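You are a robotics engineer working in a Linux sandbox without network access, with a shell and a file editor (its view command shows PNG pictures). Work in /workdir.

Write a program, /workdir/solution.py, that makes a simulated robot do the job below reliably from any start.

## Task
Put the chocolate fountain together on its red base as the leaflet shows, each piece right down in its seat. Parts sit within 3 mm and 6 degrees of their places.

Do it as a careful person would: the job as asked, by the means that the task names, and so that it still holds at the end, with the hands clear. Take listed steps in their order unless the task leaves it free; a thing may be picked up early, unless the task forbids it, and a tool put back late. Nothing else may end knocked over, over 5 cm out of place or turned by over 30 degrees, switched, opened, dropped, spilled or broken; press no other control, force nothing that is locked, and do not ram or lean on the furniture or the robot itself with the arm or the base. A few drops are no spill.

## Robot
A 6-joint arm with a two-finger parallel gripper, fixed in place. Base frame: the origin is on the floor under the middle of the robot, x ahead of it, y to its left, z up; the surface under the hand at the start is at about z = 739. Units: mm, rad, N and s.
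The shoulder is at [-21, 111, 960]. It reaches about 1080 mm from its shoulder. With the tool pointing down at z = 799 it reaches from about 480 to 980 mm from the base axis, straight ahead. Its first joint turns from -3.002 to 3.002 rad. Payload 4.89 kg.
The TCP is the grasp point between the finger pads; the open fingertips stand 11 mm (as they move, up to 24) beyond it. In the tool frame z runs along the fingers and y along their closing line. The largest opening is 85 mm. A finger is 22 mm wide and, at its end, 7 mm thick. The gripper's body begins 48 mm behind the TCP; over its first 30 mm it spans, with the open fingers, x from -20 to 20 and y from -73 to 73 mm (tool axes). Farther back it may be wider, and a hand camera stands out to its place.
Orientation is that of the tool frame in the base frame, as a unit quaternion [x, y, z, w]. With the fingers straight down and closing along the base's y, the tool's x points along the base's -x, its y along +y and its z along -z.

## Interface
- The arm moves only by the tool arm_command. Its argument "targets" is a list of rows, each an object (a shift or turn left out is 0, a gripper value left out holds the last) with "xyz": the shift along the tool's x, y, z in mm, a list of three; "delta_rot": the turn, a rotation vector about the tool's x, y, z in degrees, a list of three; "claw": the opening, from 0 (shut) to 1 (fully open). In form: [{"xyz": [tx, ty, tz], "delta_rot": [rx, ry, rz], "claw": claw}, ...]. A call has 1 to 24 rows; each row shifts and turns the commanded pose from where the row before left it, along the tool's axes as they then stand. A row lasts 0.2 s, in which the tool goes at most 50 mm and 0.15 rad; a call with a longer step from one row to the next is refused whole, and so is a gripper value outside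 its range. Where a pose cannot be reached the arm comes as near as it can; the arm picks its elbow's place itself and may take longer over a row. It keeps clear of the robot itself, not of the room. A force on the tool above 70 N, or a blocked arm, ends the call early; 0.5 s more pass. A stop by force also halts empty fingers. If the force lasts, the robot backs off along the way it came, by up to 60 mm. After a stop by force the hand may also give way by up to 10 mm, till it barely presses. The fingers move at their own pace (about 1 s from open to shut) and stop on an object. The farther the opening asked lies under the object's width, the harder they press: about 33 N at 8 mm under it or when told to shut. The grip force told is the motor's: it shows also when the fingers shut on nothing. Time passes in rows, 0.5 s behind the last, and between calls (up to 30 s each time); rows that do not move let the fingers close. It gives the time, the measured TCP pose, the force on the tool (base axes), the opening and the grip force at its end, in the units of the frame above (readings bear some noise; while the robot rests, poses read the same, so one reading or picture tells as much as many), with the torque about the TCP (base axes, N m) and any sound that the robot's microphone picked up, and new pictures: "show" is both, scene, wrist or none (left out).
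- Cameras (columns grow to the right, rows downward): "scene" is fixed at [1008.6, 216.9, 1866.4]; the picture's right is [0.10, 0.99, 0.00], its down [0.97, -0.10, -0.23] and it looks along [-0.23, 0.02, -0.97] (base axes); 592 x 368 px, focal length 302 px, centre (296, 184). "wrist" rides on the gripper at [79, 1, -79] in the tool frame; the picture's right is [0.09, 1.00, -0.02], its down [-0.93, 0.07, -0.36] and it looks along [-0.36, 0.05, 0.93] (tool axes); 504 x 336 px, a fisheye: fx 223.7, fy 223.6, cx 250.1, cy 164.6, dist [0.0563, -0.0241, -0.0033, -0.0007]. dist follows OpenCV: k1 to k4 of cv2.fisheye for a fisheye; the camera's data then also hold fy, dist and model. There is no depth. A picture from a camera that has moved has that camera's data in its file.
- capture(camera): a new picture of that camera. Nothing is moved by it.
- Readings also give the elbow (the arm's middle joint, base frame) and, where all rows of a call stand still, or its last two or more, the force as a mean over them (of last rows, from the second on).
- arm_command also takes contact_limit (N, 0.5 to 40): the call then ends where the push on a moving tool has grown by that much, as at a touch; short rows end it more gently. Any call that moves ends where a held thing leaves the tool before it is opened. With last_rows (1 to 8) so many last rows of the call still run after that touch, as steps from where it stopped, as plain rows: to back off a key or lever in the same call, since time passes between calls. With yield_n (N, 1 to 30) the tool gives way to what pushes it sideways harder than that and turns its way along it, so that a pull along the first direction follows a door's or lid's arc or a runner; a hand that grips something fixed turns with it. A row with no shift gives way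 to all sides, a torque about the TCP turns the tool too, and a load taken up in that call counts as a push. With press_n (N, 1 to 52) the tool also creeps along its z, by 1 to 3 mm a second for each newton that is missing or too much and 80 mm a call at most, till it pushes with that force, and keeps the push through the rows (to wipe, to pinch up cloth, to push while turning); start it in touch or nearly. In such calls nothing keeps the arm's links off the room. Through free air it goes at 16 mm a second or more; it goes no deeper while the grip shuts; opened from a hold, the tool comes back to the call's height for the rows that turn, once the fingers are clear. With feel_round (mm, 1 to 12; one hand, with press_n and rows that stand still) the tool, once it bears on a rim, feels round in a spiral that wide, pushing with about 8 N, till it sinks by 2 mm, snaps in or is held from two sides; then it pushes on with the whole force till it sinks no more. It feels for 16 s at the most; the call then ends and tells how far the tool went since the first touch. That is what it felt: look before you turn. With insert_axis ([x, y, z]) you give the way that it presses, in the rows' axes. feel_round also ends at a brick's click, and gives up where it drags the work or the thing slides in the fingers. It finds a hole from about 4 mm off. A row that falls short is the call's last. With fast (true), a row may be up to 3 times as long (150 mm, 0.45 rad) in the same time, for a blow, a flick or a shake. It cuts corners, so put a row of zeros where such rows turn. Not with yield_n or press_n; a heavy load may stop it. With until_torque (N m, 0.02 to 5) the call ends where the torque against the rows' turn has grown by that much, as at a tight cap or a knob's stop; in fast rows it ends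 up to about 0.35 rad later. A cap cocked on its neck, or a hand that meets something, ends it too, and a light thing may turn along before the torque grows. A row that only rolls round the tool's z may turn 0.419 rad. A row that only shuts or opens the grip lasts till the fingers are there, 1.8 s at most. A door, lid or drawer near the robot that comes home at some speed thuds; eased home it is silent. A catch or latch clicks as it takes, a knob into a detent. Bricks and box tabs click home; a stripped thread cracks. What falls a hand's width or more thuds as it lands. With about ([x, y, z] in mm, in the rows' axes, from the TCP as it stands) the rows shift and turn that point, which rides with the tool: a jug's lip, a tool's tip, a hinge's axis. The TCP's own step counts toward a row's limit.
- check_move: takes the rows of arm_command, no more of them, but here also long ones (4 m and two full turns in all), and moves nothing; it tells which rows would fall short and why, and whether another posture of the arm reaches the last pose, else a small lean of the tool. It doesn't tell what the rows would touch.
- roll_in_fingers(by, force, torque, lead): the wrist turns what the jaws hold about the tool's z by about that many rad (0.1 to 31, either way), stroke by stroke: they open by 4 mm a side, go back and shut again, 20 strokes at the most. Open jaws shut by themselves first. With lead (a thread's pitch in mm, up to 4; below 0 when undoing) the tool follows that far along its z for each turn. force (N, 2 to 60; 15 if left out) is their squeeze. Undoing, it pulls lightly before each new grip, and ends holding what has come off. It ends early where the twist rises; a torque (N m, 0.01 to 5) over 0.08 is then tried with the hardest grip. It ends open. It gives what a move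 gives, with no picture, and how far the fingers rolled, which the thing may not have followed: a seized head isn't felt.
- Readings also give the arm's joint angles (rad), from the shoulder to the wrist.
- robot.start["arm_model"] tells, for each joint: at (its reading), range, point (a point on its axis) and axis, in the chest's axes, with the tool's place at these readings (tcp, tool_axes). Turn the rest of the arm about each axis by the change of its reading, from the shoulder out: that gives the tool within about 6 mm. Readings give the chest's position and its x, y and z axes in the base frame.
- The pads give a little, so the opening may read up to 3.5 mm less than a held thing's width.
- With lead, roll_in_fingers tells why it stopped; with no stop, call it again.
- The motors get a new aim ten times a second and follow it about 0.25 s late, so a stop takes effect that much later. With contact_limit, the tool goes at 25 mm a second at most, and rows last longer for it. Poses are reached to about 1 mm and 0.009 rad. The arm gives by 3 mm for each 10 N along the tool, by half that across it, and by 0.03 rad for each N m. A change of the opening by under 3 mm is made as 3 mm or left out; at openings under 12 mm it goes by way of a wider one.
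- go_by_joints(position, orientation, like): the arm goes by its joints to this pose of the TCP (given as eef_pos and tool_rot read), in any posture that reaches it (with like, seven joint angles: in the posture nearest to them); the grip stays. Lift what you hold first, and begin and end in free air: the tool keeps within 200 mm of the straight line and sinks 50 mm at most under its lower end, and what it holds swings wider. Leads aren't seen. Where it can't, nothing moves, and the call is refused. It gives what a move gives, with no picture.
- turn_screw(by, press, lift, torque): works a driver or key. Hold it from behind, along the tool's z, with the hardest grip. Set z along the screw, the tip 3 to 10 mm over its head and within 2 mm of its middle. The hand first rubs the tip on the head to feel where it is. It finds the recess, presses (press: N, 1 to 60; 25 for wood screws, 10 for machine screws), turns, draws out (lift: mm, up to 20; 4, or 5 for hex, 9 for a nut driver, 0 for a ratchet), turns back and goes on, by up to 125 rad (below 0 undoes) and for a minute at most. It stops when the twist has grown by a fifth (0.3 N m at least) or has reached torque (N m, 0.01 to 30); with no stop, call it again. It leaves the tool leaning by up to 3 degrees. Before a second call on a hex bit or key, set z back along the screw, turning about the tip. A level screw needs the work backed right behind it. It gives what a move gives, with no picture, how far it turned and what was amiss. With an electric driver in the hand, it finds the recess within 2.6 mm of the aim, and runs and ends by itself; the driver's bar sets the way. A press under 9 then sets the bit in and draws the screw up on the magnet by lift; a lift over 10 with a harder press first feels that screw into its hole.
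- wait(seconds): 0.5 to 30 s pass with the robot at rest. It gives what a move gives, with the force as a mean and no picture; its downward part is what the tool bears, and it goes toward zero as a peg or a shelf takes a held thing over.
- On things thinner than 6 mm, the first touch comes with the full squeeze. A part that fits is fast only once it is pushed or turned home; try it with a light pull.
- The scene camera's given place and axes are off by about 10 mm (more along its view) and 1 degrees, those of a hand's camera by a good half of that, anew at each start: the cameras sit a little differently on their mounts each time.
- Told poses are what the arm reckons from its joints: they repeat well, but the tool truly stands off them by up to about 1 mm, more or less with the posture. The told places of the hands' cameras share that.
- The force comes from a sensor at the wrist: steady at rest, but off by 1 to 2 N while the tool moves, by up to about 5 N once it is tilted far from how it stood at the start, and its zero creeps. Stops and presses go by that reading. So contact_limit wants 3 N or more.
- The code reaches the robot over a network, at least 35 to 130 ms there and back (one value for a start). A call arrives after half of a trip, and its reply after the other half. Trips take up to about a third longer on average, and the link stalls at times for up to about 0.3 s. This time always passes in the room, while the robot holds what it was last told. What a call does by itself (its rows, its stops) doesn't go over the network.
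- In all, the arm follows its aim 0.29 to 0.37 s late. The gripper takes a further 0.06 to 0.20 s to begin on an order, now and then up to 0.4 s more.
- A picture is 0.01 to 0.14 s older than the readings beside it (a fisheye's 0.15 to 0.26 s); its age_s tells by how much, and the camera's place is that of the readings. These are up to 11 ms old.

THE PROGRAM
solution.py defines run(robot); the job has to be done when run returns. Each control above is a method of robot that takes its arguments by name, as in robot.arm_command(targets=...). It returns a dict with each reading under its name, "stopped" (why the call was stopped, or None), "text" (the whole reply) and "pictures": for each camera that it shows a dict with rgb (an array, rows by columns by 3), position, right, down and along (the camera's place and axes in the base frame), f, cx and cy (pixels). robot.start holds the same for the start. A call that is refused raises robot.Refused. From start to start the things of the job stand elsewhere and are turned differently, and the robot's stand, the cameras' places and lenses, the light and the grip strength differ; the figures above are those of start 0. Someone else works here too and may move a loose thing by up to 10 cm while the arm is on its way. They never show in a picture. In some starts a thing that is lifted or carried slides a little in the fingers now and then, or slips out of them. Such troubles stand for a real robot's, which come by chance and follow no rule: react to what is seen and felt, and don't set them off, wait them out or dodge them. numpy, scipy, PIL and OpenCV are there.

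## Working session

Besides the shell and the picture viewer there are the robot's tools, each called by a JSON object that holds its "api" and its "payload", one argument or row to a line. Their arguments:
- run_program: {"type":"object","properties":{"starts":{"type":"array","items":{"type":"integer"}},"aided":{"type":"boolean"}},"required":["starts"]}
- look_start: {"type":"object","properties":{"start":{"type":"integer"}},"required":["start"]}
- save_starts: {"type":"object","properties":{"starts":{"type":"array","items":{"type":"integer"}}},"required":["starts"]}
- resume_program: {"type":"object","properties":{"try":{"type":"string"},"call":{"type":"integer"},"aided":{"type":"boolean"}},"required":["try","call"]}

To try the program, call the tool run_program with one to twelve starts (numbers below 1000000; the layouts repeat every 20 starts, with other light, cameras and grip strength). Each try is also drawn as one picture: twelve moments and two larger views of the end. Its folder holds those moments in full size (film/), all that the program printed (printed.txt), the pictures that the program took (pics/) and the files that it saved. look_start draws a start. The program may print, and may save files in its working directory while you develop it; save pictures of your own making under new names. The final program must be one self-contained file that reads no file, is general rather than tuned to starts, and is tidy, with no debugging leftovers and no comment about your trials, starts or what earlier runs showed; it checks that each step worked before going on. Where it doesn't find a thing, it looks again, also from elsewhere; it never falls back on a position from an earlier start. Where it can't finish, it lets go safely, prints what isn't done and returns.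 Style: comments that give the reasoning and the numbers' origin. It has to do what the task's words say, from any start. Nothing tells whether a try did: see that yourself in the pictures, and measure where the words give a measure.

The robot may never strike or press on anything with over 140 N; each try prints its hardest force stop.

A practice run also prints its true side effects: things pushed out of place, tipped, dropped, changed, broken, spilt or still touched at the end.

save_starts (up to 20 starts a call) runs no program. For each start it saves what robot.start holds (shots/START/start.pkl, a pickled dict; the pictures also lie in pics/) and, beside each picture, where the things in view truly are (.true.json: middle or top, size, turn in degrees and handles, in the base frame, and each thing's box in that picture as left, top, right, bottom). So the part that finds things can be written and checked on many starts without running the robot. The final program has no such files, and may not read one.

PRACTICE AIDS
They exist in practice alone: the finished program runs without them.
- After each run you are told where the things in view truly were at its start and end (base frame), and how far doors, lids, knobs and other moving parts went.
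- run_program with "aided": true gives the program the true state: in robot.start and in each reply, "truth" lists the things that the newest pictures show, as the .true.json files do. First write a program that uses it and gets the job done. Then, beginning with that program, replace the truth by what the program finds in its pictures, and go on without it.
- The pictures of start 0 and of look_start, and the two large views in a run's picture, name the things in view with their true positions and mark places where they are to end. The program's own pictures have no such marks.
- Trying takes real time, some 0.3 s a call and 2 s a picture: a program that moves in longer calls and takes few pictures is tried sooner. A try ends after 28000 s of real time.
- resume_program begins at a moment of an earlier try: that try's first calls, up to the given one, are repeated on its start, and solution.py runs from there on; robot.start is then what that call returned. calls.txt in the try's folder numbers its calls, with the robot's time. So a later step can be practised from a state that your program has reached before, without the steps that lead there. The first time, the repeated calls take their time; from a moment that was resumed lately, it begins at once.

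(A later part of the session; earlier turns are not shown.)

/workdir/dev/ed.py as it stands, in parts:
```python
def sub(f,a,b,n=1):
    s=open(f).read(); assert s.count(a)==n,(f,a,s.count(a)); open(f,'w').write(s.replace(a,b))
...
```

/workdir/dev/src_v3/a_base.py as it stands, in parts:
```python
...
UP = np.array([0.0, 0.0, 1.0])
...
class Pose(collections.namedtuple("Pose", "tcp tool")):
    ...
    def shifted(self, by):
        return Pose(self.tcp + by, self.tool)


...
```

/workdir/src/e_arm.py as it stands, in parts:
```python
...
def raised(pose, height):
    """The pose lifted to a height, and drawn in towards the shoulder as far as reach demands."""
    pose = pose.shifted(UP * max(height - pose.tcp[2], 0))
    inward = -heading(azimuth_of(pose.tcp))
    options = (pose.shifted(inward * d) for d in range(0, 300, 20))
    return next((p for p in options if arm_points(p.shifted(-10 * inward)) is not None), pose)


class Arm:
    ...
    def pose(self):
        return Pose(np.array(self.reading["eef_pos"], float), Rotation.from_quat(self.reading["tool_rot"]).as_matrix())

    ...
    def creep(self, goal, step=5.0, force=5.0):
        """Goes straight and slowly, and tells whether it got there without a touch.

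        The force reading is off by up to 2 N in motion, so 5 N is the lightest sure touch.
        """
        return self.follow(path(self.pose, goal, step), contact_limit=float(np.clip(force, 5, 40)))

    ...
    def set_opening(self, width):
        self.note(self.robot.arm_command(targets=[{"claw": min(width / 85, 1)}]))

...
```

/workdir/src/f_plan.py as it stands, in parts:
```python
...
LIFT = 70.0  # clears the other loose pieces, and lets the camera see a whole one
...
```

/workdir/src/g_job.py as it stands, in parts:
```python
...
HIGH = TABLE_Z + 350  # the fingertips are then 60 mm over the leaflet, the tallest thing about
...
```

```bash
cd /workdir && cat src/f_plan.py
```

```text
# -------------------------------------------------------------------------------- planning

# For each piece: the width that the pads close on, how far down its profile the fingertips
# may reach and how far they must, and the leans to try, best first.  The auger stands up to
# 126 mm above the grip, and passes the hand's connector once the hand leans by 42 degrees; the
# camera then also sees piece and seat from the side.  Over 25 degrees it would come down on
# the basin's rim.
LEANS = (42, 34, 26, 13, 0, 50, 56, 62)
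Grip = collections.namedtuple("Grip", "width lowest shallowest leans")
GRIPS = {
    "basin": Grip(38.2, 8.0, 17.0, (25, 13, 0)),
    "auger": Grip(18.0, 100.0, 115.0, LEANS + (68,)),
    "column piece": Grip(36.2, 13.5, 31.0, LEANS),
    "large tier": Grip(36.4, 22.0, 31.0, LEANS),
    "medium tier": Grip(36.4, 22.0, 31.0, LEANS),
    "small tier": Grip(36.4, 22.0, 31.0, LEANS),
    "crown": Grip(50.4, 12.0, 21.0, LEANS),
}
GRIP_DEPTH, PAD = 12.0, 11.0  # a piece is held this far beyond the TCP, and this far from the pads' edges
TIGHT, TIGHTEST = 5.0, 3.0  # the least gap that a planned pose may leave, and that of a last resort
LIFT = 70.0  # clears the other loose pieces, and lets the camera see a whole one


def open_width(part, pose):
    """The opening with which the fingers come to a piece, and leave it."""
    if part.tilt > rad(45):  # a fallen piece may lie in a tight place, so it gets just 6 mm a side
        return min(2 * np.abs((part.skin() - pose.tcp) @ pose.tool[:, 1]).max() + 12, 85)
    if part.shape.flight:
        return 56  # the standing auger falls over at a touch
    return GRIPS[part.kind].width * part.rig.scale + 20


def gripping(part, point, tool):
    """The pose with the pads at that point, or as much higher as keeps their corners off the ground."""
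    ground = part.middle[2] - part.shape.depth(part.axis[2]) * part.rig.scale
    if part.tilt > rad(45):
        ground = max(ground, point[2] - part.shape.radius)  # the auger may lean on something
    corner = point[2] - PAD * (abs(tool[2, 0]) + abs(tool[2, 2]))
    least = 11 if part.tilt > rad(150) else 2  # an overturned crown is held over its flare
    return Pose(point + UP * max(ground + least - corner, 0) - GRIP_DEPTH * tool[:, 2], tool)


def grips_across(part, lean, higher=0):
    """Poses that hold a piece across its hub, with the fingers leaning by lean from its axis."""
    ahead = azimuth_of(part.axis if level_length(part.axis) > 0.19 else part.middle - SHOULDER)
    point = part.at(GRIPS[part.kind].lowest + higher) + part.axis * PAD * (abs(np.cos(lean)) + np.sin(lean))
    for turned in rad(range(0, 360, 15)):
        tool = swing(UP, part.axis) @ leaning(ahead + turned, lean)
        if abs(tool[2, 1]) < 0.2 and tool[2, 2] < -0.3:  # the fingers close about level, and point down
            yield gripping(part, point, tool)


def firm_grips(part):
    """Poses that hold a piece so that it can be seated, as (demerit, pose)."""
    return [(demerit, pose) for demerit, lean in enumerate(rad(GRIPS[part.kind].leans))
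            for pose in grips_across(part, lean)]


def makeshift_grips(part):
    """Poses that hold a piece well enough to move it or turn it over, as (demerit, pose)."""
    grip = GRIPS[part.kind]
    yield from firm_grips(part)
    if part.tilt < rad(20):
        # With just the pads' ends on it the arm is less stretched, and its elbow higher.
        for demerit, (_, tool) in firm_grips(part):
            along_end = min((grip.shallowest - grip.lowest + 1) / max(abs(tool[:, 0] @ part.axis), 0.1), 16)
            yield demerit + 8, Pose(part.at(grip.shallowest) - tool @ (PAD - along_end, 0, GRIP_DEPTH + PAD), tool)
        return
    # The less the fingers lean from the piece's axis, the nearer to upright can they set it down.
    for lean, higher in itertools.product(rad(range(30, 151, 15)), range(-96, 40, 12) if part.shape.flight else (0,)):
        yield from ((2 + 3 * lean + abs(higher) / 40, pose) for pose in grips_across(part, lean, higher))
    # Taken anyhow round its middle, a small piece squares itself between the pads.
    for turned, lean in itertools.product(rad(range(0, 360, 15)), rad((0, 20, -25, 35, -48))):
        tool = leaning(azimuth_of(part.axis) + turned, lean)
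        across = (part.skin() - part.middle) @ tool[:, 1]
        if np.ptp(across) < 79 and not part.shape.flight:
            point = part.middle + tool[:, 1] * (across.max() + across.min()) / 2 + UP * PAD / 2
            yield 10 + abs(lean) + 2 * abs(np.sin(2 * turned)), gripping(part, point, tool)


def squared(held):
    """The piece as the closing pads leave it: its axis along their closing line, or square to it."""
    axis = held.axis * ((0, 1, 0) if abs(held.axis[1]) > np.sqrt(0.5) else (1, 0, 1))
    if angle_between(held.axis, axis) < rad(5):
        return held
    return held.posed(held.middle * (1, 0, 1), swing(held.axis, axis) @ held.axes)


def distinct(part, grips):
    """Of the grips that leave the piece lying alike in the hand, the first."""
    kept = {}
    for grip in grips:
        kept.setdefault(tuple(part.in_hand(grip).at(0).round()), grip)
    return kept.values()


def carrying(held, foot, tool):
    """The pose nearest to these tool axes that holds the piece upright with its foot there."""
    tool = swing(tool @ held.axis, UP) @ tool
    return Pose(foot - tool @ held.at(0), tool)


def hover_height(stack):
    """Well over the auger, and high enough for the camera to see the seat under a tier's rim."""
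    return max(headroom(stack) + 40, 100)


class Planner:
    """Chooses hand poses by the room they leave."""

    def __init__(self, arm, scene):
        self.arm, self.scene = arm, scene
        self.used = []  # earlier grips; one that comes up again has not worked

    def way_up(self, part):
        """The corners of the way on which a piece is lifted: it has to clear the basin's overhang."""
        near = level_length(part.skin() - self.scene.foot).min() < SHAPES["basin"].radius + 30
        aside = near and len(self.scene.stack) > 1 and level_length(part.middle - self.scene.foot) > 80
        return [0 * UP, 25 * UP, LIFT * UP + aside * 35 * heading(azimuth_of(part.middle - self.scene.foot))]

    def rank(self, options, part, obstacles, way, least=TIGHT):
        """The poses that keep clear of the obstacles all along a way, roomy and untwisted first."""
        rated = []
        for demerit, pose in options:
            gap = ROOMY
            for shift in way:
                if gap >= least:
                    gap = min(gap, self.arm.clearance(pose.shifted(shift), open_width(part, pose), obstacles))
            if gap >= least:
                demerit += 3 * sum(np.linalg.norm(pose.tcp - used.tcp) < 20 and np.trace(pose.tool.T @ used.tool) > 2.8
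                                   for used in self.used)
                rated.append((min(gap, 30) - 3 * abs(roll_of(pose)) - 4 * demerit, pose))
        return [pose for _, pose in sorted(rated, key=first, reverse=True)]

    def seating(self, held, stack, loose):
        """The best pose in which the held piece sits on the stack, or None."""
        foot = seat_on(stack).at(0)
        options = [(abs(a), carrying(held, foot, leaning(azimuth_of(foot) + a, 0)))
                   for a in rad([0, -20, 20, -45, 45, -70, 70, -100, 100])]
        way = np.linspace(0, UP * hover_height(stack), 6)
        ranked = self.rank(options, seat_on(stack), self.scene.obstacles(stack + loose), way)
        return ranked[0] if ranked and held.axis[2] < -0.2 else None

    def fetching(self, part, stack, loose, least=TIGHT):
        """The best grip on a loose piece with which it can also be seated, or None."""
        others = [p for p in loose if p is not part]
        grips = self.rank(firm_grips(part), part, self.scene.obstacles(stack + others), self.way_up(part), least)
        return next((grip for grip in distinct(part, grips) if self.seating(part.in_hand(grip), stack, others)), None)

    def choices(self, stack, loose):
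        """The loose pieces that would do for the next step; first the one that most crowds
        the piece for the step after."""
        kinds = [kind for kind, _, _ in STEPS[len(stack):]]
        choices, after = [p for p in loose if p.kind == kinds[0]], [p for p in loose if p.kind in kinds[1:2]]
        return ([p for p in choices if self.scene.is_threaded(p)]
                or sorted(choices, key=lambda p: sum(level_length(p.middle - other.middle) for other in after)))

    def next_piece(self, stack, loose):
        """A piece for the next step and its grip, or None if none can be fetched."""
        grips = ((part, self.fetching(part, stack, loose)) for part in self.choices(stack, loose))
        return next((pair for pair in grips if pair[1]), None)

    def stranded(self):
        """Plays the remaining steps through, and yields the pieces that cannot be fetched at
        their turn, each with the stack as it will then stand."""
        stack, loose = self.scene.stack, self.scene.loose
        while len(stack) < len(STEPS):
            fetch = self.next_piece(stack, loose)
            parts = fetch[:1] if fetch else self.choices(stack, loose)
            if not fetch:
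                yield from ((part, stack) for part in parts)
            stack, loose = stack + [seat_on(stack)], [p for p in loose if p not in parts[:1]]

    def resting(self, held, loose, later_stack, near):
        """A pose that sets the held piece on the mat, upright or else on its side, where it can
        be fetched for later_stack; or None."""
        shape, plumb, obstacles = held.shape, leaning(0, 0), self.scene.obstacles(self.scene.stack + loose)
        hanging = plumb @ held.axis
        hinge, hang = unit(np.cross(UP, hanging)), angle_between(hanging, UP)
        tilts = [0] + [side * tilt for tilt in shape.tilts if 45 < tilt < 135 for side in (1, -1)]
        spots = self.scene.free_spots(shape.radius, obstacles, near)[:15]

        def on_mat(spot, tilt, turned):
            tool = turn(UP * turned) @ turn(hinge * (tilt - hang)) @ plumb
            return Pose(spot + UP * shape.depth(np.cos(tilt)) * held.rig.scale - tool @ held.middle, tool)

        # A piece also settles into a posture from well within the angle at which it would tip over.
        tipping = np.arctan2(shape.corners[shape.corners[:, 1] < 1, 0].max(), shape.height / 2)
        for tilt, short in itertools.product(rad(tilts), np.arange(0, 0.75 * tipping, rad(12))):
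            for spot in spots if abs(tilt + short - hang) < rad(80) else ():
                turns = sorted(rad(range(0, 360, 30)), key=lambda a: abs(roll_of(on_mat(spot, tilt + short, a))))
                for pose, settled in ((on_mat(spot, tilt + short, a), on_mat(spot, tilt, a)) for a in turns):
                    part = held.carried_to(pose)
                    if (obstacles.query(part.skin())[0].min() > 30
                            and self.rank([(0, pose)], part, obstacles, np.linspace(0, UP * LIFT, 3), least=15)
                            and self.fetching(held.carried_to(settled), later_stack, loose, least=20)):
                        return pose
        return None

    def shifting(self, candidates):
        """The first of the (piece, stack that it is meant for) that can be moved to a better
        place, with the grip for that; or None."""
        scene = self.scene
        for part, later_stack in candidates:
            others = [p for p in scene.loose if p is not part]
            obstacles = scene.obstacles(scene.stack + others)
            grips = self.rank(makeshift_grips(part), part, obstacles, self.way_up(part), TIGHTEST)
            for grip in distinct(part, grips):
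                held = squared(part.in_hand(grip))
                if not scene.is_threaded(part) and self.resting(held, others, later_stack, grip.tcp):
                    return part, later_stack, grip
        return None
```

```bash
cd /workdir && cat src/g_job.py
```

```text
# --------------------------------------------------------------------------------- the job

HIGH = TABLE_Z + 350  # the fingertips are then 60 mm over the leaflet, the tallest thing about
ATTEMPTS = 30  # how often the work is taken up again after a trouble

# Stations to look at a point from: the hand's turn and lean (degrees), and how far it stands back and aside.
ALL_ROUND = ((70, 35, 90, 30), (100, 0, -20, 40), (0, 0, 20, -70), (0, 40, 100, 0), (-50, 35, 80, 0), (-100, 0, -20, -40))
IN_FRONT = ((30, 42, 110, 0), (0, 42, 110, 0), (-30, 42, 110, 0))

# Sideways corrections for a piece that stops short.  A spigot finds its socket from 1.5 mm off
# (0.7 mm of play and a chamfer), so these two rings cover errors of up to 4 mm.
NUDGES = [np.zeros(3)] + [r * heading(a) for r, count in ((1.5, 6), (3.0, 9))
                          for a in np.linspace(0, 2 * np.pi, count, endpoint=False)]


def is_seated(part, seat):
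    """Whether the part sits within the task's 3 mm and 6 degrees."""
    return np.linalg.norm(part.middle - seat.middle) < 3 and part.tilt < rad(6)


class Job:
    def __init__(self, robot):
        self.robot, self.scene = robot, Scene()
        self.arm = Arm(robot, self.scene)
        self.plan = Planner(self.arm, self.scene)
        self.sweeps = 0
        self.calibrated = False
        self.close_ups = []  # pictures that contradicted the scene, kept for the next search
        self.taken_from = None  # the pose in which the held piece was gripped

    # ---- looking round

    def look_from_above(self, azimuth, radius):
        # The camera is tilted 25 degrees towards the fingers; leaning back makes up for half of that.
        self.arm.travel(raised(Pose(heading(azimuth) * radius, leaning(azimuth, rad(-14))), HIGH))
        if self.arm.opening < 50:
            self.arm.set_opening(85)
        return self.arm.look()

    def sweep(self, towards):
        """Five pictures along the mat, from other places each time."""
        radius, shift = ((730, 0), (770, 7), (670, -7))[self.sweeps % 3]
        self.sweeps += 1
        side = 1 if azimuth_of(self.arm.pose.tcp) > azimuth_of(towards) else -1
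        self.scene.overview = [self.look_from_above(azimuth_of(towards) + rad(side * a + shift), radius)
                               for a in (28, 14, 0, -14, -28)]
        return list(self.scene.overview)

    def circle(self, point, stations=ALL_ROUND):
        """Pictures from those of the stations round a point at which the hand has room."""
        views = []
        for turned, lean, back, aside in stations:
            azimuth = azimuth_of(point) + rad(turned)
            pose = raised(Pose(point + turn(UP * azimuth) @ (-back, aside, 0), leaning(azimuth, rad(lean))), 0)
            if self.arm.clearance(pose, self.arm.opening, self.scene.obstacles(self.scene.parts)) > 40:
                self.arm.travel(pose)
                views.append(self.arm.look())
        return views

    def get_bearings(self):
        """Finds the base, the fixtures and the pieces, and calibrates the hand's camera on them."""
        arm, scene = self.arm, self.scene
        arm.travel(raised(arm.pose, HIGH))
        for hint in base_hints(self.robot.capture(camera="scene")["pictures"]["scene"]):
            if scene.find_base(self.sweep(hint), hint):
                break
        else:
            self.look_from_above(-np.copysign(rad(40), arm.pose.tcp[1]), 500)  # the arm may have hidden it
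            raise Trouble("the red base is not to be seen")
        scene.find_fixtures(scene.overview)
        # Turning the hand tells the camera's mounting error from the base's own position.
        # 250 mm up, the hand is well over the standing auger.
        views = scene.overview + self.circle(scene.foot + UP * 250)
        if not scene.find_base(views, scene.foot):
            raise Trouble("the pictures of the base do not agree")
        scene.find_fixtures(scene.overview)
        scene.search(views)
        fit(scene.parts, views, (2, 1.5, 1.5), calibrate=True)
        self.calibrated = True
        log("rig", scene.rig.mount * [1e3, 1e3, 1e3, 1, 1, 1], f"{scene.rig.scale:.4f}")  #DBG
        for p in scene.parts: log(" ", p, support(p, views))  #DBG
        pickle.dump(dict(mount=scene.rig.mount, scale=scene.rig.scale, fixtures=scene.leaflet, parts=[(p.kind, p.middle, p.axes) for p in scene.parts]), open("scene.pkl", "wb")); pickle.dump(self.robot.start, open("start.pkl", "wb"))  #DBG
        if scene.missing():
            self.take_stock()

    def take_stock(self):
        """Looks over the whole table again, and from more places if a piece is missing."""
        scene = self.scene
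        views = self.sweep(scene.foot)
        if not (scene.follow_fountain(views) or scene.follow_fountain(views, 120)):
            raise Trouble("the fountain is not to be seen")
        # From above its pieces hide one another.  It is up to 270 mm tall.
        views += self.circle(scene.foot + UP * 260, IN_FRONT) + self.close_ups
        self.close_ups = []
        scene.update(views)
        if scene.missing():
            scene.search(views + self.circle(scene.foot + UP * 320) + self.sweep(scene.foot), efforts=3)
        for p in scene.loose: log("  stock", p)  #DBG

    # ---- handling

    def watch_held(self, strict=True):
        """Takes a picture and finds in it how the held piece now lies in the fingers; one that
        is only to be put down (not strict) need not be made out."""
        view = self.arm.look()
        pose, held = view.pose, self.arm.held
        # One picture tells depth and tilt poorly, so the piece is first taken not to have moved.
        part = held.carried_to(pose)
        if is_hidden(part, [view]):
            return view
        fit([part], [view], slack=0.2, sway=0.003)
        score = support(part, [view])
        # Between flat pads it can only slide along them and turn about their normal.  The auger
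        # is held by a few points of its flight, and may also roll and skew; a piece that is on
        # the auger can do little but slide along that.
        slides = [(x, 0, z) for x in (-7, 0, 7) for z in (-6, 0, 6, 12)]
        slight, wide = ([turn((0, a, 0)) for a in rad(span)] for span in (range(-21, 22, 7), range(-60, 61, 10)))
        if held.shape.flight:
            wide = [turn(rad((a, b, 0))) @ turn(held.axis * rad(spin)) for a in range(-16, 17, 8)
                    for b in range(-16, 17, 8) for spin in range(0, 360, 60)]
        elif self.scene.is_on_auger(part, 15):
            slides, slight, wide = np.outer(range(-6, 25, 5), held.axis), slight[3:4], slight[2:5]
        pivot = UP * GRIP_DEPTH
        for enough, turns in ((0.7, slight), (0.5, wide)):
            if score < enough:
                guesses = [held.posed(pivot + by + t @ (held.middle - pivot), t @ held.axes).carried_to(pose)
                           for t in turns for by in slides]
                slid = best_pose([best_pose(guesses, [view], 3, 3, keep=5)[1]], [view], 3, 3)
                between_pads = slid[1].in_hand(pose).at(held.to_own(pivot)[2])
                if slid[0] > max(score + 0.1, STILL_THERE) and abs(between_pads[1]) < 2.5:
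                    score, part = slid
        log("  held", score, "d", part.in_hand(pose).at(0) - held.at(0), "rot", np.degrees(np.cross(held.axis, part.in_hand(pose).axis)), part, "w", self.arm.opening, "F", self.arm.reading.get("mean force"))  #DBG
        if strict and score < 0.25:
            raise Trouble(f"the {held.kind} has turned in the fingers")
        self.arm.held = part.in_hand(pose)
        return view

    def pick_up(self, part, grip, strict=True):
        """Comes down on a piece, checking it in three pictures, grips it, and lifts it unless it is threaded."""
        arm, scene = self.arm, self.scene
        held, way = part.in_hand(grip), self.plan.way_up(part)
        lying, threaded = part.tilt > rad(45), scene.is_threaded(part)
        self.plan.used.append(grip)
        log("pick", part, grip, "gap", arm.clearance(grip, open_width(part, grip), scene.obstacles([p for p in scene.parts if p is not part])))  #DBG
        arm.set_opening(open_width(part, grip))
        arm.travel(grip.shifted(UP * hover_height(scene.stack) if threaded else way[2]))
        for shift in (way[1], way[0], None):
            view = arm.look()
            seen = track(part, view)
            # From afar a column looks much the same either way up.
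            score, flipped = best_pose(part.flipped(), [view], 3, 3)
            other_way = [flipped] if score > max(support(part, [view]) + 0.05, FOUND) and not threaded else []
            if other_way or not seen:
                scene.loose = [p for p in scene.loose if p is not part] + other_way
                self.close_ups = [view]
                raise Trouble(f"the {part.kind} does not lie as it was seen before")
            if shift is not None:
                tool = swing(grip.tool @ held.axis, part.axis) @ grip.tool
                goal = Pose(part.middle - tool @ held.middle + shift, tool)
                # Beside a lying piece the fingertips come within a millimetre or two of the ground.
                if not arm.creep(goal) and np.linalg.norm(arm.pose.tcp - goal.tcp) > (7 if lying else 3):
                    raise Trouble(f"the hand touched something on its way to the {part.kind}")
        if lying and part.shape.flight:  # it is so thin that they have to go right down
            arm.creep(arm.pose.shifted(UP * -6), step=1.2)
            arm.follow([arm.pose.shifted(UP * 1)])
        scene.loose.remove(part)
        arm.held, self.taken_from = squared(part.in_hand(arm.pose)), arm.pose
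        arm.set_opening(0)
        self.watch_held(strict)
        if not threaded:
            if not all(arm.creep(self.taken_from.shifted(shift), force=15) for shift in way[1:]):
                raise Trouble(f"the {part.kind} is caught on something")
            self.watch_held(strict)

    def let_go(self, part):
        """Opens the fingers and backs out; gives the piece as two pictures then show it, or None."""
        arm = self.arm
        arm.held = None
        arm.set_opening(max(open_width(part, arm.pose), arm.opening + 10))
        views = [arm.look()]
        self.back_out()
        views.append(arm.look())
        score, found = best_pose([part], views, 4, 4)
        log("  released", part, "->", score, found)  #DBG
        found.views = views
        return found if score > STILL_THERE else None

    def back_out(self):
        """Draws the open fingers 45 mm away, along themselves or upwards, whichever has more room."""
        arm, obstacles = self.arm, self.scene.obstacles(self.scene.parts)
        arm.creep(max(arm.pose.shifted(-45 * arm.pose.tool[:, 2]), raised(arm.pose, arm.pose.tcp[2] + 45),
                      key=lambda pose: min(arm.clearance(pose, arm.opening, obstacles), 10)))

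    def lower(self, foot, top):
        """Lowers the held piece until its foot bears on the seat, over which the auger stands by top."""
        arm, kind = self.arm, self.arm.held.kind
        weight = arm.push
        fit_length = 15 if kind == "auger" else SPIGOT  # the auger goes over the motor's shaft

        def over(point, height):
            return carrying(arm.held, point + UP * height, arm.pose.tool)

        def left():
            return arm.load.at(0)[2] - foot[2]

        # Each stage mends the aim while it goes down, as that is when the arm is most exact.
        stages = ([top + 20, top + 5] if top > 30 else []) + [fit_length + 22, fit_length + 5, -5]
        for height in [h for h in stages if h < left()]:
            # A column may fit the auger snugly, and then takes a firm push all the way.  A socket
            # is first felt for lightly: pressed on a rim, a piece would turn in the fingers.
            light = 25 if height > 0 else max(arm.push - weight, 0) + 6
            tries = [(nudge, light) for nudge in NUDGES[:7]] + [(nudge, light + 20) for nudge in NUDGES]
            for count, (nudge, force) in enumerate(tries):
                if count:
                    arm.follow([arm.pose.shifted(UP * 3)])
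                    arm.creep(over(foot + nudge, left() + 1), force=25)
                arrived = arm.creep(over(foot + nudge, height), 4.0 if height > 0 else 1.2, force + weight - arm.push)
                log(" stage", height, "nudge", nudge, force, "arrived", arrived, "off", arm.load.at(0) - foot, "push", arm.push - weight)  #DBG
                if not arrived and 1.5 < left() < fit_length - 2.5:  # it has entered, but sits tight
                    arm.creep(arm.pose.shifted(UP * -(left() + 12)), 1.2, force + 20)
                    log(" firm", left())  #DBG
                self.watch_held()
                too_tight = kind == "column piece" and not arrived and fit_length + 3 < left() < top - 10
                if too_tight or (height < 0 and abs(left()) < 2.5):
                    return
                if arrived and height > 0:
                    foot = foot + nudge
                    break
            else:
                break
        raise Trouble(f"the {kind} does not go into its seat")

    def push_down(self, column):
        """Pushes on the rim of a column that sits too tight on the auger for the grip to move it."""
        arm, stack = self.arm, self.scene.stack
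        grip, seat = self.plan.fetching(column, stack, self.scene.loose), seat_on(stack)
        if not grip:
            return column
        home = grip.shifted(seat.at(column.shape.height) - column.at(GRIPS[column.kind].lowest))
        arm.set_opening(open_width(column, grip))
        arm.travel(home.shifted(UP * (column.middle[2] - seat.middle[2] + 10)))
        arm.set_opening(25)  # clear of the auger's 18 mm, and over the rim
        arm.creep(home.shifted(UP * -18), step=3.0, force=40)  # the arm gives by some 0.5 mm a newton
        log(" pushed", arm.pose.tcp - home.tcp, arm.push)  #DBG
        arm.follow([arm.pose.shifted(UP * 20)])
        return self.let_go(seat)

    def finish(self, part):
        """Adds a released piece to the stack, once it is seen to sit right."""
        scene = self.scene
        if part:
            scene.follow_fountain(part.views)  # a push may have shifted it
        seat = seat_on(scene.stack)
        if part and part.kind == "column piece" and scene.is_threaded(part) and not is_seated(part, seat):
            part = self.push_down(part)
        if part: log("SEATED?", part.kind, part.at(0) - seat.at(0), part.middle - seat.middle, np.degrees(part.tilt), "t", self.arm.reading["time"])  #DBG
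        if not part or not is_seated(part, seat):
            scene.loose += [part] if part else []
            raise Trouble(f"the {seat.kind} is not right down in its seat")
        scene.stack.append(part)

    def bring_over(self):
        """Carries the held piece over the fountain, and makes sure of both in a picture."""
        arm, scene, stack = self.arm, self.scene, self.scene.stack
        pose = self.plan.seating(arm.held, stack, scene.loose)
        if pose:
            # It stays low until it is beside the fountain, so that it cannot fall far.
            away, obstacles = (arm.pose.tcp - pose.tcp) * (1, 1, 0), scene.obstacles(scene.parts)
            on_mat = pose.shifted(scene.foot - seat_on(stack).at(0) + unit(away) * min(level_length(away), 220))
            for beside in (on_mat.shifted(UP * (LIFT + more)) for more in (0, 35, 70, 105)):
                if arm.clearance(beside, arm.opening, obstacles, arm.held) > 20:
                    arm.travel(beside)
                    break
            arm.travel(pose.shifted(UP * hover_height(stack)))
            view = self.watch_held()
            if not is_there(max(stack[:2], key=lambda part: len(view.outline(part)[0])), [view], GONE):
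                raise Trouble("the fountain is no longer where it was")
            track(stack[STEPS[len(stack)][1]], view)
        if not pose or not self.plan.seating(arm.held, stack, scene.loose):
            raise Trouble(f"the {arm.held.kind} cannot be seated as it is held")

    def put_on(self):
        arm, stack = self.arm, self.scene.stack
        if not self.scene.is_threaded(arm.load):
            self.bring_over()
        self.lower(seat_on(stack).at(0), headroom(stack))
        self.finish(self.let_go(arm.load))

    def put_down(self, later_stack):
        """Sets the held piece down in a better place, or else back where it came from."""
        arm = self.arm
        pose = self.plan.resting(arm.held, self.scene.loose, later_stack, arm.pose.tcp) or self.taken_from
        log("put down", pose, arm.held.carried_to(pose))  #DBG
        arm.travel(pose.shifted(UP * LIFT))
        self.watch_held(strict=False)
        if arm.creep(pose.shifted(UP * 15)):
            arm.creep(pose.shifted(UP * -10), step=1.2)
        expected = arm.load
        self.scene.loose.append(self.let_go(expected) or expected)

    def next_step(self):
        """Seats the next piece, or moves one that is out of the hand's way to where it is not."""
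        scene, plan = self.scene, self.plan
        kind = STEPS[len(scene.stack)][0]
        for part in plan.choices(scene.stack, scene.loose)[:1]:
            view = self.look_from_above(azimuth_of(part.middle), np.clip(level_length(part.middle), 600, 770))
            if not all(is_there(p, [view]) for p in scene.loose if level_length(p.middle - view.eye) < 450):
                self.take_stock()
        choices = plan.choices(scene.stack, scene.loose)
        if scene.missing()[kind]:  # it might be on the auger already
            raise Trouble(f"the {kind} is not to be seen")
        part = choices[0]
        if kind == "column piece" and scene.is_threaded(part) and part.middle[2] > seat_on(scene.stack).middle[2] + 12:
            scene.loose.remove(part)  # it has stuck on the auger, short of its socket
            self.finish(part)
            return
        fetch, shift = plan.next_piece(scene.stack, scene.loose), None
        if not fetch:
            # The hand needs up to 200 mm of room beside a piece.
            neighbours = [p for p in scene.loose if 0 < level_length(p.middle - part.middle) < 200]
            shift = plan.shifting((p, scene.stack) for p in choices + neighbours)
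        elif kind == "auger":  # once it stands it bars the way to the far side, so that is cleared first
            shift = plan.shifting(plan.stranded())
        if shift:
            part, later_stack, grip = shift
            self.pick_up(part, grip, strict=False)
            self.put_down(later_stack)
        elif fetch:
            self.pick_up(*fetch)
            self.put_on()
        else:
            self.close_ups = self.circle(part.middle + UP * 150)  # perhaps it lies otherwise than it seemed
            scene.loose.remove(part)
            raise Trouble(f"the hand cannot get at the {kind}")

    def withdraw(self):
        """Gets the hand empty and clear after a trouble."""
        arm, scene = self.arm, self.scene
        part = arm.load
        if not part:
            if arm.opening > 5:
                arm.set_opening(max(arm.opening, 50))
            self.back_out()
        elif scene.is_on_auger(part):
            scene.loose.append(self.let_go(part) or part)  # lifted, it might pull the auger out
        else:
            arm.creep(arm.pose.shifted(UP * 30), force=15)
            self.put_down(scene.stack)

    def work(self):
        """Does what is left of the job, from whatever state an earlier attempt has left."""
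        if self.calibrated:
            self.withdraw()
            self.take_stock()
        else:
            self.get_bearings()
        for _ in range(2 * len(STEPS)):  # a bound on moving pieces about
            if len(self.scene.stack) == len(STEPS):
                return
            self.next_step()
            if len(self.scene.stack) == len(STEPS):
                self.take_stock()
        raise Trouble("moving the pieces about does not help")

    def give_up(self):
        """Leaves nothing in the hand and the hand clear."""
        arm = self.arm
        try:
            self.withdraw()
        except Trouble:
            held, arm.held = arm.held, None
            if held:
                arm.creep(arm.pose.shifted(UP * (TABLE_Z - arm.pose.tcp[2])))
                arm.set_opening(arm.opening + 20)
            arm.creep(arm.pose.shifted(UP * LIFT))


def run(robot):
    job = Job(robot)
    for _ in range(ATTEMPTS):
        try:
            job.work()
            print("The fountain is put together; each piece was felt and seen to sit in its seat.")
            return
        except (Trouble, robot.Refused) as trouble:
            print(f"Trouble: {trouble}.")
            log("TROUBLE", trouble)  #DBG
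            TROUBLES.append(str(trouble))  #DBG
            if TROUBLES[-3:].count(str(trouble)) > 2 and "slipped" not in str(trouble): break  #DBG
    job.give_up()
    print("Not put on:", ", ".join(kind for kind, _, _ in STEPS[max(len(job.scene.stack), 1):]))
```

```bash
cd /workdir && cp -r src dev/src_v4 && cat dev/build.sh dev/ed.py dev/inject.py dev/debug.py dev/sum.sh && ls runs && ls runs/021* | head -30
```

```text
#!/bin/bash
# build.sh dev | final | FILE (dev plus that test harness)
cd /workdir
if [ "$1" = final ]; then cat src/*.py | grep -v '#DBG$' > solution.py; elif [ "$1" = dev ]; then cat src/*.py dev/debug.py > solution.py; else cat src/*.py dev/debug.py $1 > solution.py; fi
python3 -m py_compile solution.py && wc -l solution.py
def sub(f,a,b,n=1):
    s=open(f).read(); assert s.count(a)==n,(f,a,s.count(a)); open(f,'w').write(s.replace(a,b))
def between(f,a,b,new):
    s=open(f).read(); i=s.index(a); j=s.index(b,i) if b else len(s); open(f,'w').write(s[:i]+new+s[j:])
A,B,C,D,E,F,G=['src/'+n+'.py' for n in 'a_base b_shapes c_vision d_scene e_arm f_plan g_job'.split()]

# dev only: let each piece fall once, at a random point of its carry
_follow, _bring = Arm.follow, Job.bring_over
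INJ = dict(left=None, done=set(), rng=None)
def follow(self, poses, **limits):
    if INJ['left'] is not None and self.held:
        n = INJ['left']
        if n < len(poses):
            INJ['left'] = None
            _follow(self, poses[:n])
            log("INJECT", self.load)
            self.reading = self.robot.arm_command(targets=[{"claw": (self.opening + 5) / 85}])
            self.reading = self.robot.wait(seconds=1.0)
            self.set_opening(0)
            return _follow(self, poses[n:], **limits)
        INJ['left'] -= len(poses)
    return _follow(self, poses, **limits)
def bring(self):
    if INJ['rng'] is None: INJ['rng'] = np.random.default_rng(int(abs(self.scene.rig.mount[3]) * 1e6))
    k = len(self.scene.stack)
    if k not in INJ['done'] and k > 1:
        INJ['done'].add(k); INJ['left'] = int(INJ['rng'].uniform(0, 50))
    try: _bring(self)
    finally: INJ['left'] = None
Arm.follow, Job.bring_over = follow, bring
import pickle, time, atexit
np.set_printoptions(suppress=True, linewidth=200, precision=1)
DUMP = []; TROUBLES = []
QUIET = False
def fmt(x):
    if isinstance(x, Part): return f"<{x.kind} foot {x.at(0).round(1)} tilt {np.degrees(x.tilt):.1f}@{np.degrees(azimuth_of(x.axis)):.0f}>"
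    if isinstance(x, Pose): return f"<tcp {x.tcp.round(1)} lean {np.degrees(angle_between(x.tool[:,2],-UP)):.0f} az {np.degrees(azimuth_of(x.tool[:,1]))-90:.0f}>"
    if isinstance(x, (float, np.floating)): return f"{x:.2f}"
    if isinstance(x, np.ndarray): return np.array2string(x, precision=2, suppress_small=True)
    return str(x)
def log(*a):
    if not QUIET: print(f"[{len(DUMP)}]", *map(fmt, a), flush=True, file=open("log.txt", "a"))
def dump(view):
    DUMP.append(1)
    pickle.dump(dict(data=view.data, tcp=view.pose.tcp, tool=view.pose.tool, opening=view.opening, mount=view.rig.mount, scale=view.rig.scale,
                     parts=[(p.kind, p.middle, p.axes) for p in view.parts]), open(f"v{len(DUMP):03d}.pkl", "wb"))
#!/bin/bash
# short digest of runs
for d in "$@"; do echo "== $d"; python3 - $d <<'P'
import sys,re
L=open(sys.argv[1]+'/log.txt').read().splitlines(); out=[]; cur=''
num=lambda s:[float(x) for x in re.findall(r'-?\d+\.?\d*',s)]
for l in L:
    n=l[1:l.index(']')]; t=l[l.index(']')+1:].strip()
    if t.startswith('pick'): cur=f"[{n}] {t[6:9]} gap{num(t)[-1]:.0f} lean{num(t)[-3]:.0f}"; push=0
    elif t.startswith('stage'):
        v=num(t)
        if v[-1]>4 and 'True' in t and not push: cur+=f' drag{v[-1]:.0f}'; push=1
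        if 'False' in t: cur+=f' ({v[-4]:.1f},{v[-3]:.1f})@{v[-2]:.1f}'
    elif t.startswith('firm'): cur+=' '+t
    elif t.startswith('held'):
        v=num(t)
        if v[0]<0.5 or max(map(abs,v[1:4]))>1.8 or max(map(abs,v[4:7]))>2.5: cur+=f' [{n} held {v[0]} d{v[1]:.1f},{v[2]:.1f},{v[3]:.1f} r{v[5]:.0f}]'
    elif t.startswith('SEATED'): v=num(t); print(cur,f'=> {v[3]:.1f},{v[4]:.1f},{v[5]:.1f} tilt {v[6]:.1f}'); cur=''
    elif t.startswith('TROUBLE') or t.startswith('put down'): print(cur,f'[{n}]',t[:90]); cur=''
    elif t.startswith('track') and num(t)[-2]<0.35: print(f'[{n}]',t[:90])
print(cur)
P
done
003_start1
004_start1
005_start13
006_start13
007_start13
008_start13
009_start20
009_start21
009_start22
009_start23
009_start24
009_start25
009_start26
009_start27
009_start28
009_start29
010_start13
011_start13
012_start13
013_start13
014_start10
014_start11
014_start12
014_start13
015_start11
016_start11
016_start12
016_start14
016_start17
016_start24
016_start28
017_start35
017_start36
017_start37
017_start38
017_start39
017_start40
017_start41
017_start42
020_start43
020_start45
020_start46
020_start47
020_start49
020_start55
020_start57
020_start59
021_start60
021_start61
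021_start62
021_start64
021_start68
021_start70
runs/021_start60:
calls.txt
film
film.png
log.txt
pics
printed.txt
scene.pkl
solution.py
start.pkl
v001.pkl
v002.pkl
v003.pkl
v004.pkl
v005.pkl
v006.pkl
v007.pkl
v008.pkl
v009.pkl
v010.pkl
v011.pkl
v012.pkl
v013.pkl
v014.pkl
v015.pkl
v016.pkl
v017.pkl
v018.pkl
v019.pkl
v020.pkl
```

```bash
cd /workdir && cat dev/t_det.py dev/t_plan.py
```

```text
import sys; runs=sys.argv[1:]; sys.argv=['']
exec(open('dev/t_plan.py').read())
for d in runs:
    st=pickle.load(open(d+'/start.pkl','rb')); D=pickle.load(open(d+'/scene.pkl','rb'))
    sc=Scene(); t0=time.time(); rig=sc.rig
    if os.path.exists(d+'/cap_s0.pkl'): S=[load(f'{d}/cap_s{k}.pkl',rig) for k in range(3)]; C=[load(f,rig) for f in sorted(glob.glob(d+'/cap_c*.pkl'))]
    else:
        n=int(open(d+'/log.txt').readline().split(']')[0][1:]); V=[loadv(d,k,rig) for k in range(1,n+1)]; S,C=V[:5],V[5:]
        for v in V: v.parts=[]
    sc.find_base(S,base_hints(st['pictures']['scene'])[0])
    sc.find_base(S+C,sc.foot)
    sc.find_fixtures(S)
    def err(p): return min([np.linalg.norm(p.middle-m) for k,m,a in D['parts'] if k==p.kind] or [0])
    L=[]; log=lambda *a:L.append(a)
    sc.search(S+C)
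    sco={id(p):x for _,p,x,e in L}
    print(d[-2:],round(time.time()-t0),len(L),len(sc.parts),'min %.2f'%min(sco[id(p)] for p in sc.loose),'err %.1f'%max(map(err,sc.parts)),'leaf',(sc.leaflet[:1400].mean(0)-D['fixtures'][:1400].mean(0)).round() if d[5:8]>'015' else '',len(sc.leaflet),'wrong:',' '.join(f"{p.kind[:3]}:{sc_:.2f}" for _,p,sc_,e in sorted(L,key=lambda a:-a[2]) if sc_>0.45 and err(p)>6))
exec(open('dev/common.py').read())
class Fake:
    def __init__(s,st): s.start=st
def setpose(arm,p,op): arm.reading=dict(eef_pos=p.tcp,tool_rot=Rotation.from_matrix(p.tool).as_quat(),grip_width=op)
def load_scene(d):
    D=pickle.load(open(d+'/scene.pkl','rb')); sc=Scene(); sc.rig.mount,sc.rig.scale=D['mount'],D['scale']; sc.fixtures=D['fixtures']
    P=[Part(k,sc.rig,m,a) for k,m,a in D['parts']]
    sc.stack,sc.loose=P[:1],P[1:]
    sc.overview=[load(f'{d}/cap_s{k}.pkl',sc.rig) for k in range(3)] if os.path.exists(d+'/cap_s0.pkl') else [loadv(d,k,sc.rig) for k in range(1,6)]
    sc.find_fixtures(sc.overview)
    return sc
for d in sys.argv[1:]:
    sc=load_scene(d); arm=Arm(Fake(pickle.load(open(d+'/start.pkl','rb'))),sc); pl=Planner(arm,sc); out=[]; t0=time.time()
    while len(sc.stack)<10:
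        kind=STEPS[len(sc.stack)][0]
        f=pl.next_piece(sc.stack,sc.loose); sh=pl.shifting((p,sc.stack) for p in pl.choices(sc.stack,sc.loose)) if not f else pl.shifting(pl.stranded()) if kind=='auger' else None
        if sh:
            p,ls,g=sh; sc.loose.remove(p); q=pl.resting(squared(p.in_hand(g)),sc.loose,ls,g.tcp); c=arm.clearance(g,open_width(p,g),sc.obstacles(sc.parts)); sc.loose.append(squared(p.in_hand(g)).carried_to(q)); out.append(f"SHIFT {fmt(p)} {fmt(g)} c{c:.0f} {fmt(sc.loose[-1])}"); continue
        if not f: out.append(kind+' NONE'); break
        part,g=f; sc.loose.remove(part)
        ob=sc.obstacles(sc.parts); held=part.in_hand(g); s=pl.seating(held,sc.stack,sc.loose)
        rel=lambda g:(np.degrees(azimuth_of(g.tool[:,1])-azimuth_of(g.tcp))-90+180)%360-180
        txt=f"{kind[:3]} r{level_length(part.middle):.0f} {np.degrees(np.arccos(-held.axis[2])):.0f} c{arm.clearance(g,open_width(part,g),ob):.0f}>{arm.clearance(s,open_width(part,g),ob):.0f}"
        try:
            az=azimuth_of(part.middle); top=raised(Pose(heading(az)*np.clip(level_length(part.middle),600,770),leaning(az,rad(-14))),HIGH)
            arm.held=None; sc.loose.append(part); arm.route(top,40); setpose(arm,top,56); r=arm.route(g.shifted(pl.way_up(part)[2]),40); sc.loose.remove(part)
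            setpose(arm,g.shifted(pl.way_up(part)[2]),36); arm.held=held; h=s.shifted(UP*hover_height(sc.stack)); away=(arm.pose.tcp-s.tcp)*(1,1,0); b=s.shifted(sc.foot-seat_on(sc.stack).at(0)+UP*LIFT+unit(away)*min(level_length(away),220))
            if arm.clearance(b,36,sc.obstacles(sc.parts),held)>20: r=arm.route(b,25); txt+=f" low{max(p.tcp[2] for p in r)-b.tcp[2]:.0f}"; setpose(arm,b,36)
            r=arm.route(h,25); txt+=f" n{len(r)}"
        except Trouble as e:
            txt+=' NOROUTE'
            if part in sc.loose: sc.loose.remove(part)
        setpose(arm,s.shifted(-45*s.tool[:,2]),56)
        out.append(txt)
        sc.stack.append(seat_on(sc.stack))
    print(d[-2:],round(time.time()-t0),' | '.join(out))
```

```bash
cd /workdir && python3 - <<'E'
exec(open('dev/ed.py').read())
sub(G,"""                arm.set_opening(arm.opening + 20)
            arm.creep(arm.pose.shifted(UP * LIFT))
""","""                arm.set_opening(arm.opening + 20)
        arm.creep(raised(arm.pose, HIGH))
""")
E
dev/build.sh dev
(timeout 560 python3 dev/t_det.py runs/020_* runs/021_start6[0124] > /tmp/det1.txt 2>&1 &) ; timeout 560 python3 dev/t_plan.py runs/017_* runs/020_* runs/021_start6[01248] runs/016_* > /tmp/plan1.txt 2>&1; cat /tmp/plan1.txt | cut -c1-420; cat /tmp/det1.txt
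```

```text
1591 solution.py
35 5 bas r788 25 c36>12 low0 n2 | aug r670 42 c38>60 n3 | col r907 42 c39>12 low0 n3 | lar r754 42 c46>13 n3 | col r830 34 c26>9 low0 n3 | med r935 42 c45>13 low0 n3 | col r896 42 c32>13 low0 n3 | sma r670 42 c36>13 low0 n3 | cro r950 42 c51>21 low0 n2
36 4 bas r701 25 c35>11 low0 n2 | aug r537 42 c53>60 low0 n3 | col r919 42 c54>12 low0 n3 | lar r743 42 c38>13 n3 | col r718 34 c32>9 low0 n3 | med r901 42 c37>13 low23 n3 | col r775 42 c58>12 low0 n3 | sma r617 42 c30>13 n2 | cro r867 42 c55>19 low0 n2
37 0 basin NONE
38 5 bas r634 25 c30>12 low0 n2 | aug r605 42 c46>60 low0 n3 | col r985 42 c38>12 low0 n3 | lar r788 42 c52>13 n3 | col r760 34 c26>8 low0 n3 | med r881 42 c44>13 low0 n3 | col r791 42 c35>13 low0 n3 | sma r589 42 c31>13 n3 | cro r875 42 c60>20 low0 n2
39 5 bas r659 25 c29>11 low0 n2 | aug r579 42 c60>60 low0 n3 | col r987 42 c60>12 low0 n3 | lar r670 42 c33>13 n3 | col r744 42 c60>12 low0 n3 | med r838 42 c40>13 low0 n3 | col r884 42 c33>12 low0 n3 | sma r583 42 c32>13 n3 | cro r872 42 c35>19 low0 n3
40 5 bas r691 25 c32>11 low0 n2 | aug r626 42 c38>60 low0 n3 | col r988 42 c33>12 low0 n3 | lar r737 42 c30>13 n3 | col r736 42 c31>12 low0 n3 | med r992 42 c19>13 n3 | col r827 42 c58>12 low0 n3 | sma r665 34 c28>13 n3 | cro r822 42 c53>20 low0 n2
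41 5 bas r695 25 c36>12 low0 n2 | aug r593 42 c60>60 low0 n3 | col r994 42 c28>12 low0 n3 | lar r732 42 c42>13 n3 | col r730 42 c31>12 low0 n3 | med r894 42 c19>13 n4 | col r799 42 c49>12 low0 n3 | sma r589 42 c32>13 n3 | cro r845 42 c34>20 low0 n2
42 5 bas r767 25 c31>11 low0 n2 | aug r649 42 c49>60 low0 n3 | col r1058 42 c17>12 low0 n3 | lar r751 42 c54>13 n4 | col r771 42 c49>12 low0 n3 | med r928 42 c31>13 low0 n3 | col r916 42 c38>12 low0 n3 | sma r647 42 c44>13 n2 | cro r897 42 c38>19 low0 n3
43 5 bas r751 25 c37>11 low0 n2 | aug r659 42 c38>60 n3 | col r938 42 c30>12 low0 n3 | lar r792 42 c49>13 n3 | col r802 42 c33>12 low0 n3 | med r932 42 c42>13 low0 n3 | col r948 42 c33>12 low0 n3 | sma r665 42 c33>13 n3 | cro r972 42 c49>19 low0 n2
45 5 bas r776 25 c36>11 low0 n2 | aug r624 42 c30>50 low0 n3 | col r895 42 c20>12 n2 | lar r780 42 c44>13 n3 | col r800 42 c27>12 low0 n3 | med r954 42 c45>13 low23 n3 | col r915 42 c37>12 low0 n3 | sma r693 42 c40>13 n3 | cro r968 42 c51>20 low0 n3
46 5 bas r715 25 c32>11 low0 n2 | aug r619 42 c46>60 low0 n2 | col r971 42 c32>12 low0 n3 | lar r731 42 c38>13 n3 | col r771 42 c39>12 low0 n3 | med r917 42 c38>13 low0 n3 | col r942 42 c37>12 low0 n3 | sma r630 42 c34>13 low0 n3 | cro r875 42 c40>19 low0 n2
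47 5 bas r676 25 c60>12 low0 n2 | aug r555 42 c49>60 low0 n3 | col r940 42 c36>12 low0 n3 | lar r664 42 c52>13 n3 | col r784 42 c32>12 low0 n3 | med r878 42 c32>13 low0 n3 | col r846 42 c32>12 low0 n3 | sma r580 42 c60>13 low0 n3 | cro r883 42 c60>20 low0 n3
49 5 bas r678 25 c37>12 low0 n2 | aug r575 42 c48>60 low0 n3 | col r911 42 c36>12 low0 n3 | lar r740 42 c35>13 n3 | col r704 42 c41>12 low0 n3 | med r901 42 c55>13 n3 | col r832 42 c30>12 low0 n3 | sma r592 42 c31>13 n3 | cro r849 42 c60>20 low0 n2
55 5 bas r788 25 c37>12 low0 n3 | aug r670 42 c39>60 n3 | col r906 42 c35>12 low0 n3 | lar r754 42 c50>13 n3 | col r829 34 c26>9 low0 n3 | med r934 42 c45>13 low0 n3 | col r895 42 c34>13 low0 n3 | sma r668 42 c43>13 n3 | cro r950 42 c58>21 low0 n2
57 5 bas r746 25 c39>12 low1 n2 | aug r685 42 c60>60 low0 n3 | col r951 42 c36>12 low0 n3 | lar r836 42 c57>13 n3 | col r815 42 c51>12 low0 n3 | SHIFT <medium tier foot [862.6 661.7 750.4] tilt 7.4@38> <tcp [852.8 653.4 798. ] lean 43 az 39> c5 <medium tier foot [753.7 455.3 757. ] tilt 0.0@66> | med r881 42 c29>13 low0 n3 | col r903 42 c33>12 low0 n3 | sma r659 42 c23>13 n3 | cro r981 42 c60>20 low0 n2
59 5 bas r660 25 c50>11 low0 n2 | aug r579 42 c60>60 low0 n3 | col r990 42 c60>12 low0 n3 | lar r670 42 c40>13 n3 | col r744 42 c55>12 low0 n3 | med r839 42 c40>13 low0 n3 | col r885 42 c31>12 low0 n3 | sma r583 42 c37>13 n3 | cro r872 42 c35>19 low0 n3
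60 5 bas r692 25 c40>11 low0 n2 | aug r627 42 c38>60 low0 n3 | col r988 42 c34>12 low0 n3 | lar r738 42 c33>13 n3 | col r736 42 c31>12 low0 n3 | med r993 42 c20>13 n3 | col r828 42 c58>12 low0 n3 | sma r665 34 c28>13 n3 | cro r823 42 c53>20 low0 n2
61 5 bas r695 25 c37>12 low0 n2 | aug r593 42 c60>60 low0 n3 | col r995 42 c33>12 low0 n3 | lar r732 42 c41>13 n3 | col r730 42 c34>12 low0 n3 | med r896 42 c15>13 n4 | col r800 42 c44>12 low0 n3 | sma r588 42 c34>13 n2 | cro r845 42 c41>20 low1 n2
62 5 bas r763 25 c39>11 low0 n2 | aug r649 42 c52>60 low0 n3 | col r771 42 c49>12 low0 n3 | lar r751 42 c55>13 n4 | col r1059 34 c16>9 low0 n3 | med r928 42 c30>13 low0 n3 | col r915 42 c29>12 low0 n3 | sma r647 42 c44>13 n2 | cro r897 42 c34>19 low0 n3
64 7 bas r684 25 c32>11 low0 n2 | SHIFT <column piece foot [862.3 263.4 758.9] tilt 92.6@71> <tcp [870.7 287.  769.7] lean 3 az 71> c52 <column piece foot [749.3 173.6 770.2] tilt 90.0@0> | aug r541 42 c33>60 low0 n3 | col r789 62 c42>8 low0 n3 | lar r638 42 c57>13 n3 | col r723 42 c41>12 low0 n3 | med r844 42 c33>13 low0 n3 | col r828 42 c32>12 low0 n3 | sma r580 42 c20>13 n3 | cro r906 42 c60>20 low0 n3
68 7 bas r655 25 c30>12 low0 n4 | SHIFT <column piece foot [877.4 478.8 748.7] tilt 91.4@1> <tcp [892.1 479.  763.5] lean 35 az 1> c24 <column piece foot [ 716.2 -178.4  763.1] tilt 90.0@30> | aug r576 42 c38>60 low0 n3 | col r693 42 c21>12 low0 n3 | lar r752 42 c44>13 n3 | col r754 62 c21>8 n3 | med r837 42 c33>13 low0 n3 | col r859 42 c42>13 low0 n3 | sma r591 42 c30>13 n3 | cro r778 42 c55>21 low0 n2
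11 7 bas r788 25 c42>12 low0 n2 | SHIFT <column piece foot [1021.4  313.2  736.8] tilt 0.8@-133> <tcp [1004.9  302.3  781.8] lean 43 az 33> c10 <column piece foot [888.5 276.8 749.8] tilt 0.0@-88> | aug r682 42 c48>60 low0 n3 | col r931 42 c28>12 low0 n3 | lar r795 42 c38>13 n3 | col r880 34 c6>8 low0 n3 | med r979 42 c33>13 low0 n3 | col r927 42 c37>12 low0 n3 | sma r714 42 c32>13 n3 | cro r1006 42 c38>20 low0 n3
12 5 bas r632 25 c44>12 low0 n3 | aug r609 42 c50>60 low0 n3 | col r1038 42 c15>11 low0 n3 | lar r764 42 c56>13 n3 | col r735 34 c27>8 low0 n3 | med r927 42 c42>13 low0 n3 | col r760 42 c44>12 low0 n3 | sma r651 42 c37>13 n3 | cro r856 42 c60>20 low0 n2
14 5 bas r640 25 c30>11 low0 n2 | aug r531 13 c26>60 low0 n3 | col r807 42 c33>12 n2 | lar r677 42 c60>13 n3 | col r699 42 c43>12 low0 n3 | med r856 42 c35>13 n3 | col r787 42 c34>12 low0 n3 | sma r544 42 c21>13 n3 | cro r854 42 c36>19 low0 n3
17 5 bas r748 25 c36>12 low0 n2 | aug r686 42 c60>60 low0 n3 | col r953 42 c36>12 low0 n3 | lar r838 42 c57>13 n3 | col r817 42 c51>12 low0 n3 | SHIFT <medium tier foot [863.9 662.  750.8] tilt 7.8@41> <tcp [854.1 654.1 798.5] lean 42 az 39> c5 <medium tier foot [755.2 456.1 756.9] tilt 0.0@-102> | med r882 42 c29>13 low0 n3 | col r905 42 c32>12 low0 n3 | sma r660 42 c25>13 n3 | cro r983 42 c60>20 low0 n2
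24 6 bas r684 25 c29>11 low0 n2 | SHIFT <column piece foot [862.7 263.2 758.8] tilt 91.4@71> <tcp [870.8 286.5 770.2] lean 1 az 71> c54 <column piece foot [749.8 173.5 770.2] tilt 90.0@-0> | aug r542 42 c33>60 low0 n3 | col r790 62 c41>8 n3 | lar r639 42 c60>13 n3 | col r723 42 c42>12 low0 n3 | med r845 42 c33>13 low0 n3 | col r829 42 c31>12 low0 n3 | sma r581 42 c23>13 n3 | cro r907 42 c60>20 low0 n3
28 7 bas r656 25 c60>12 low0 n4 | SHIFT <column piece foot [878.  479.4 749.8] tilt 91.8@1> <tcp [892.7 479.6 764.5] lean 35 az 1> c24 <column piece foot [586.3 291.6 763.9] tilt 90.0@-120> | aug r577 42 c39>60 low0 n3 | col r637 42 c21>9 n3 | lar r753 42 c45>13 n3 | col r694 42 c21>13 low0 n3 | med r838 42 c33>13 low0 n3 | col r860 42 c41>13 low0 n3 | sma r591 42 c60>13 low0 n3 | cro r779 42 c30>21 low0 n3
```

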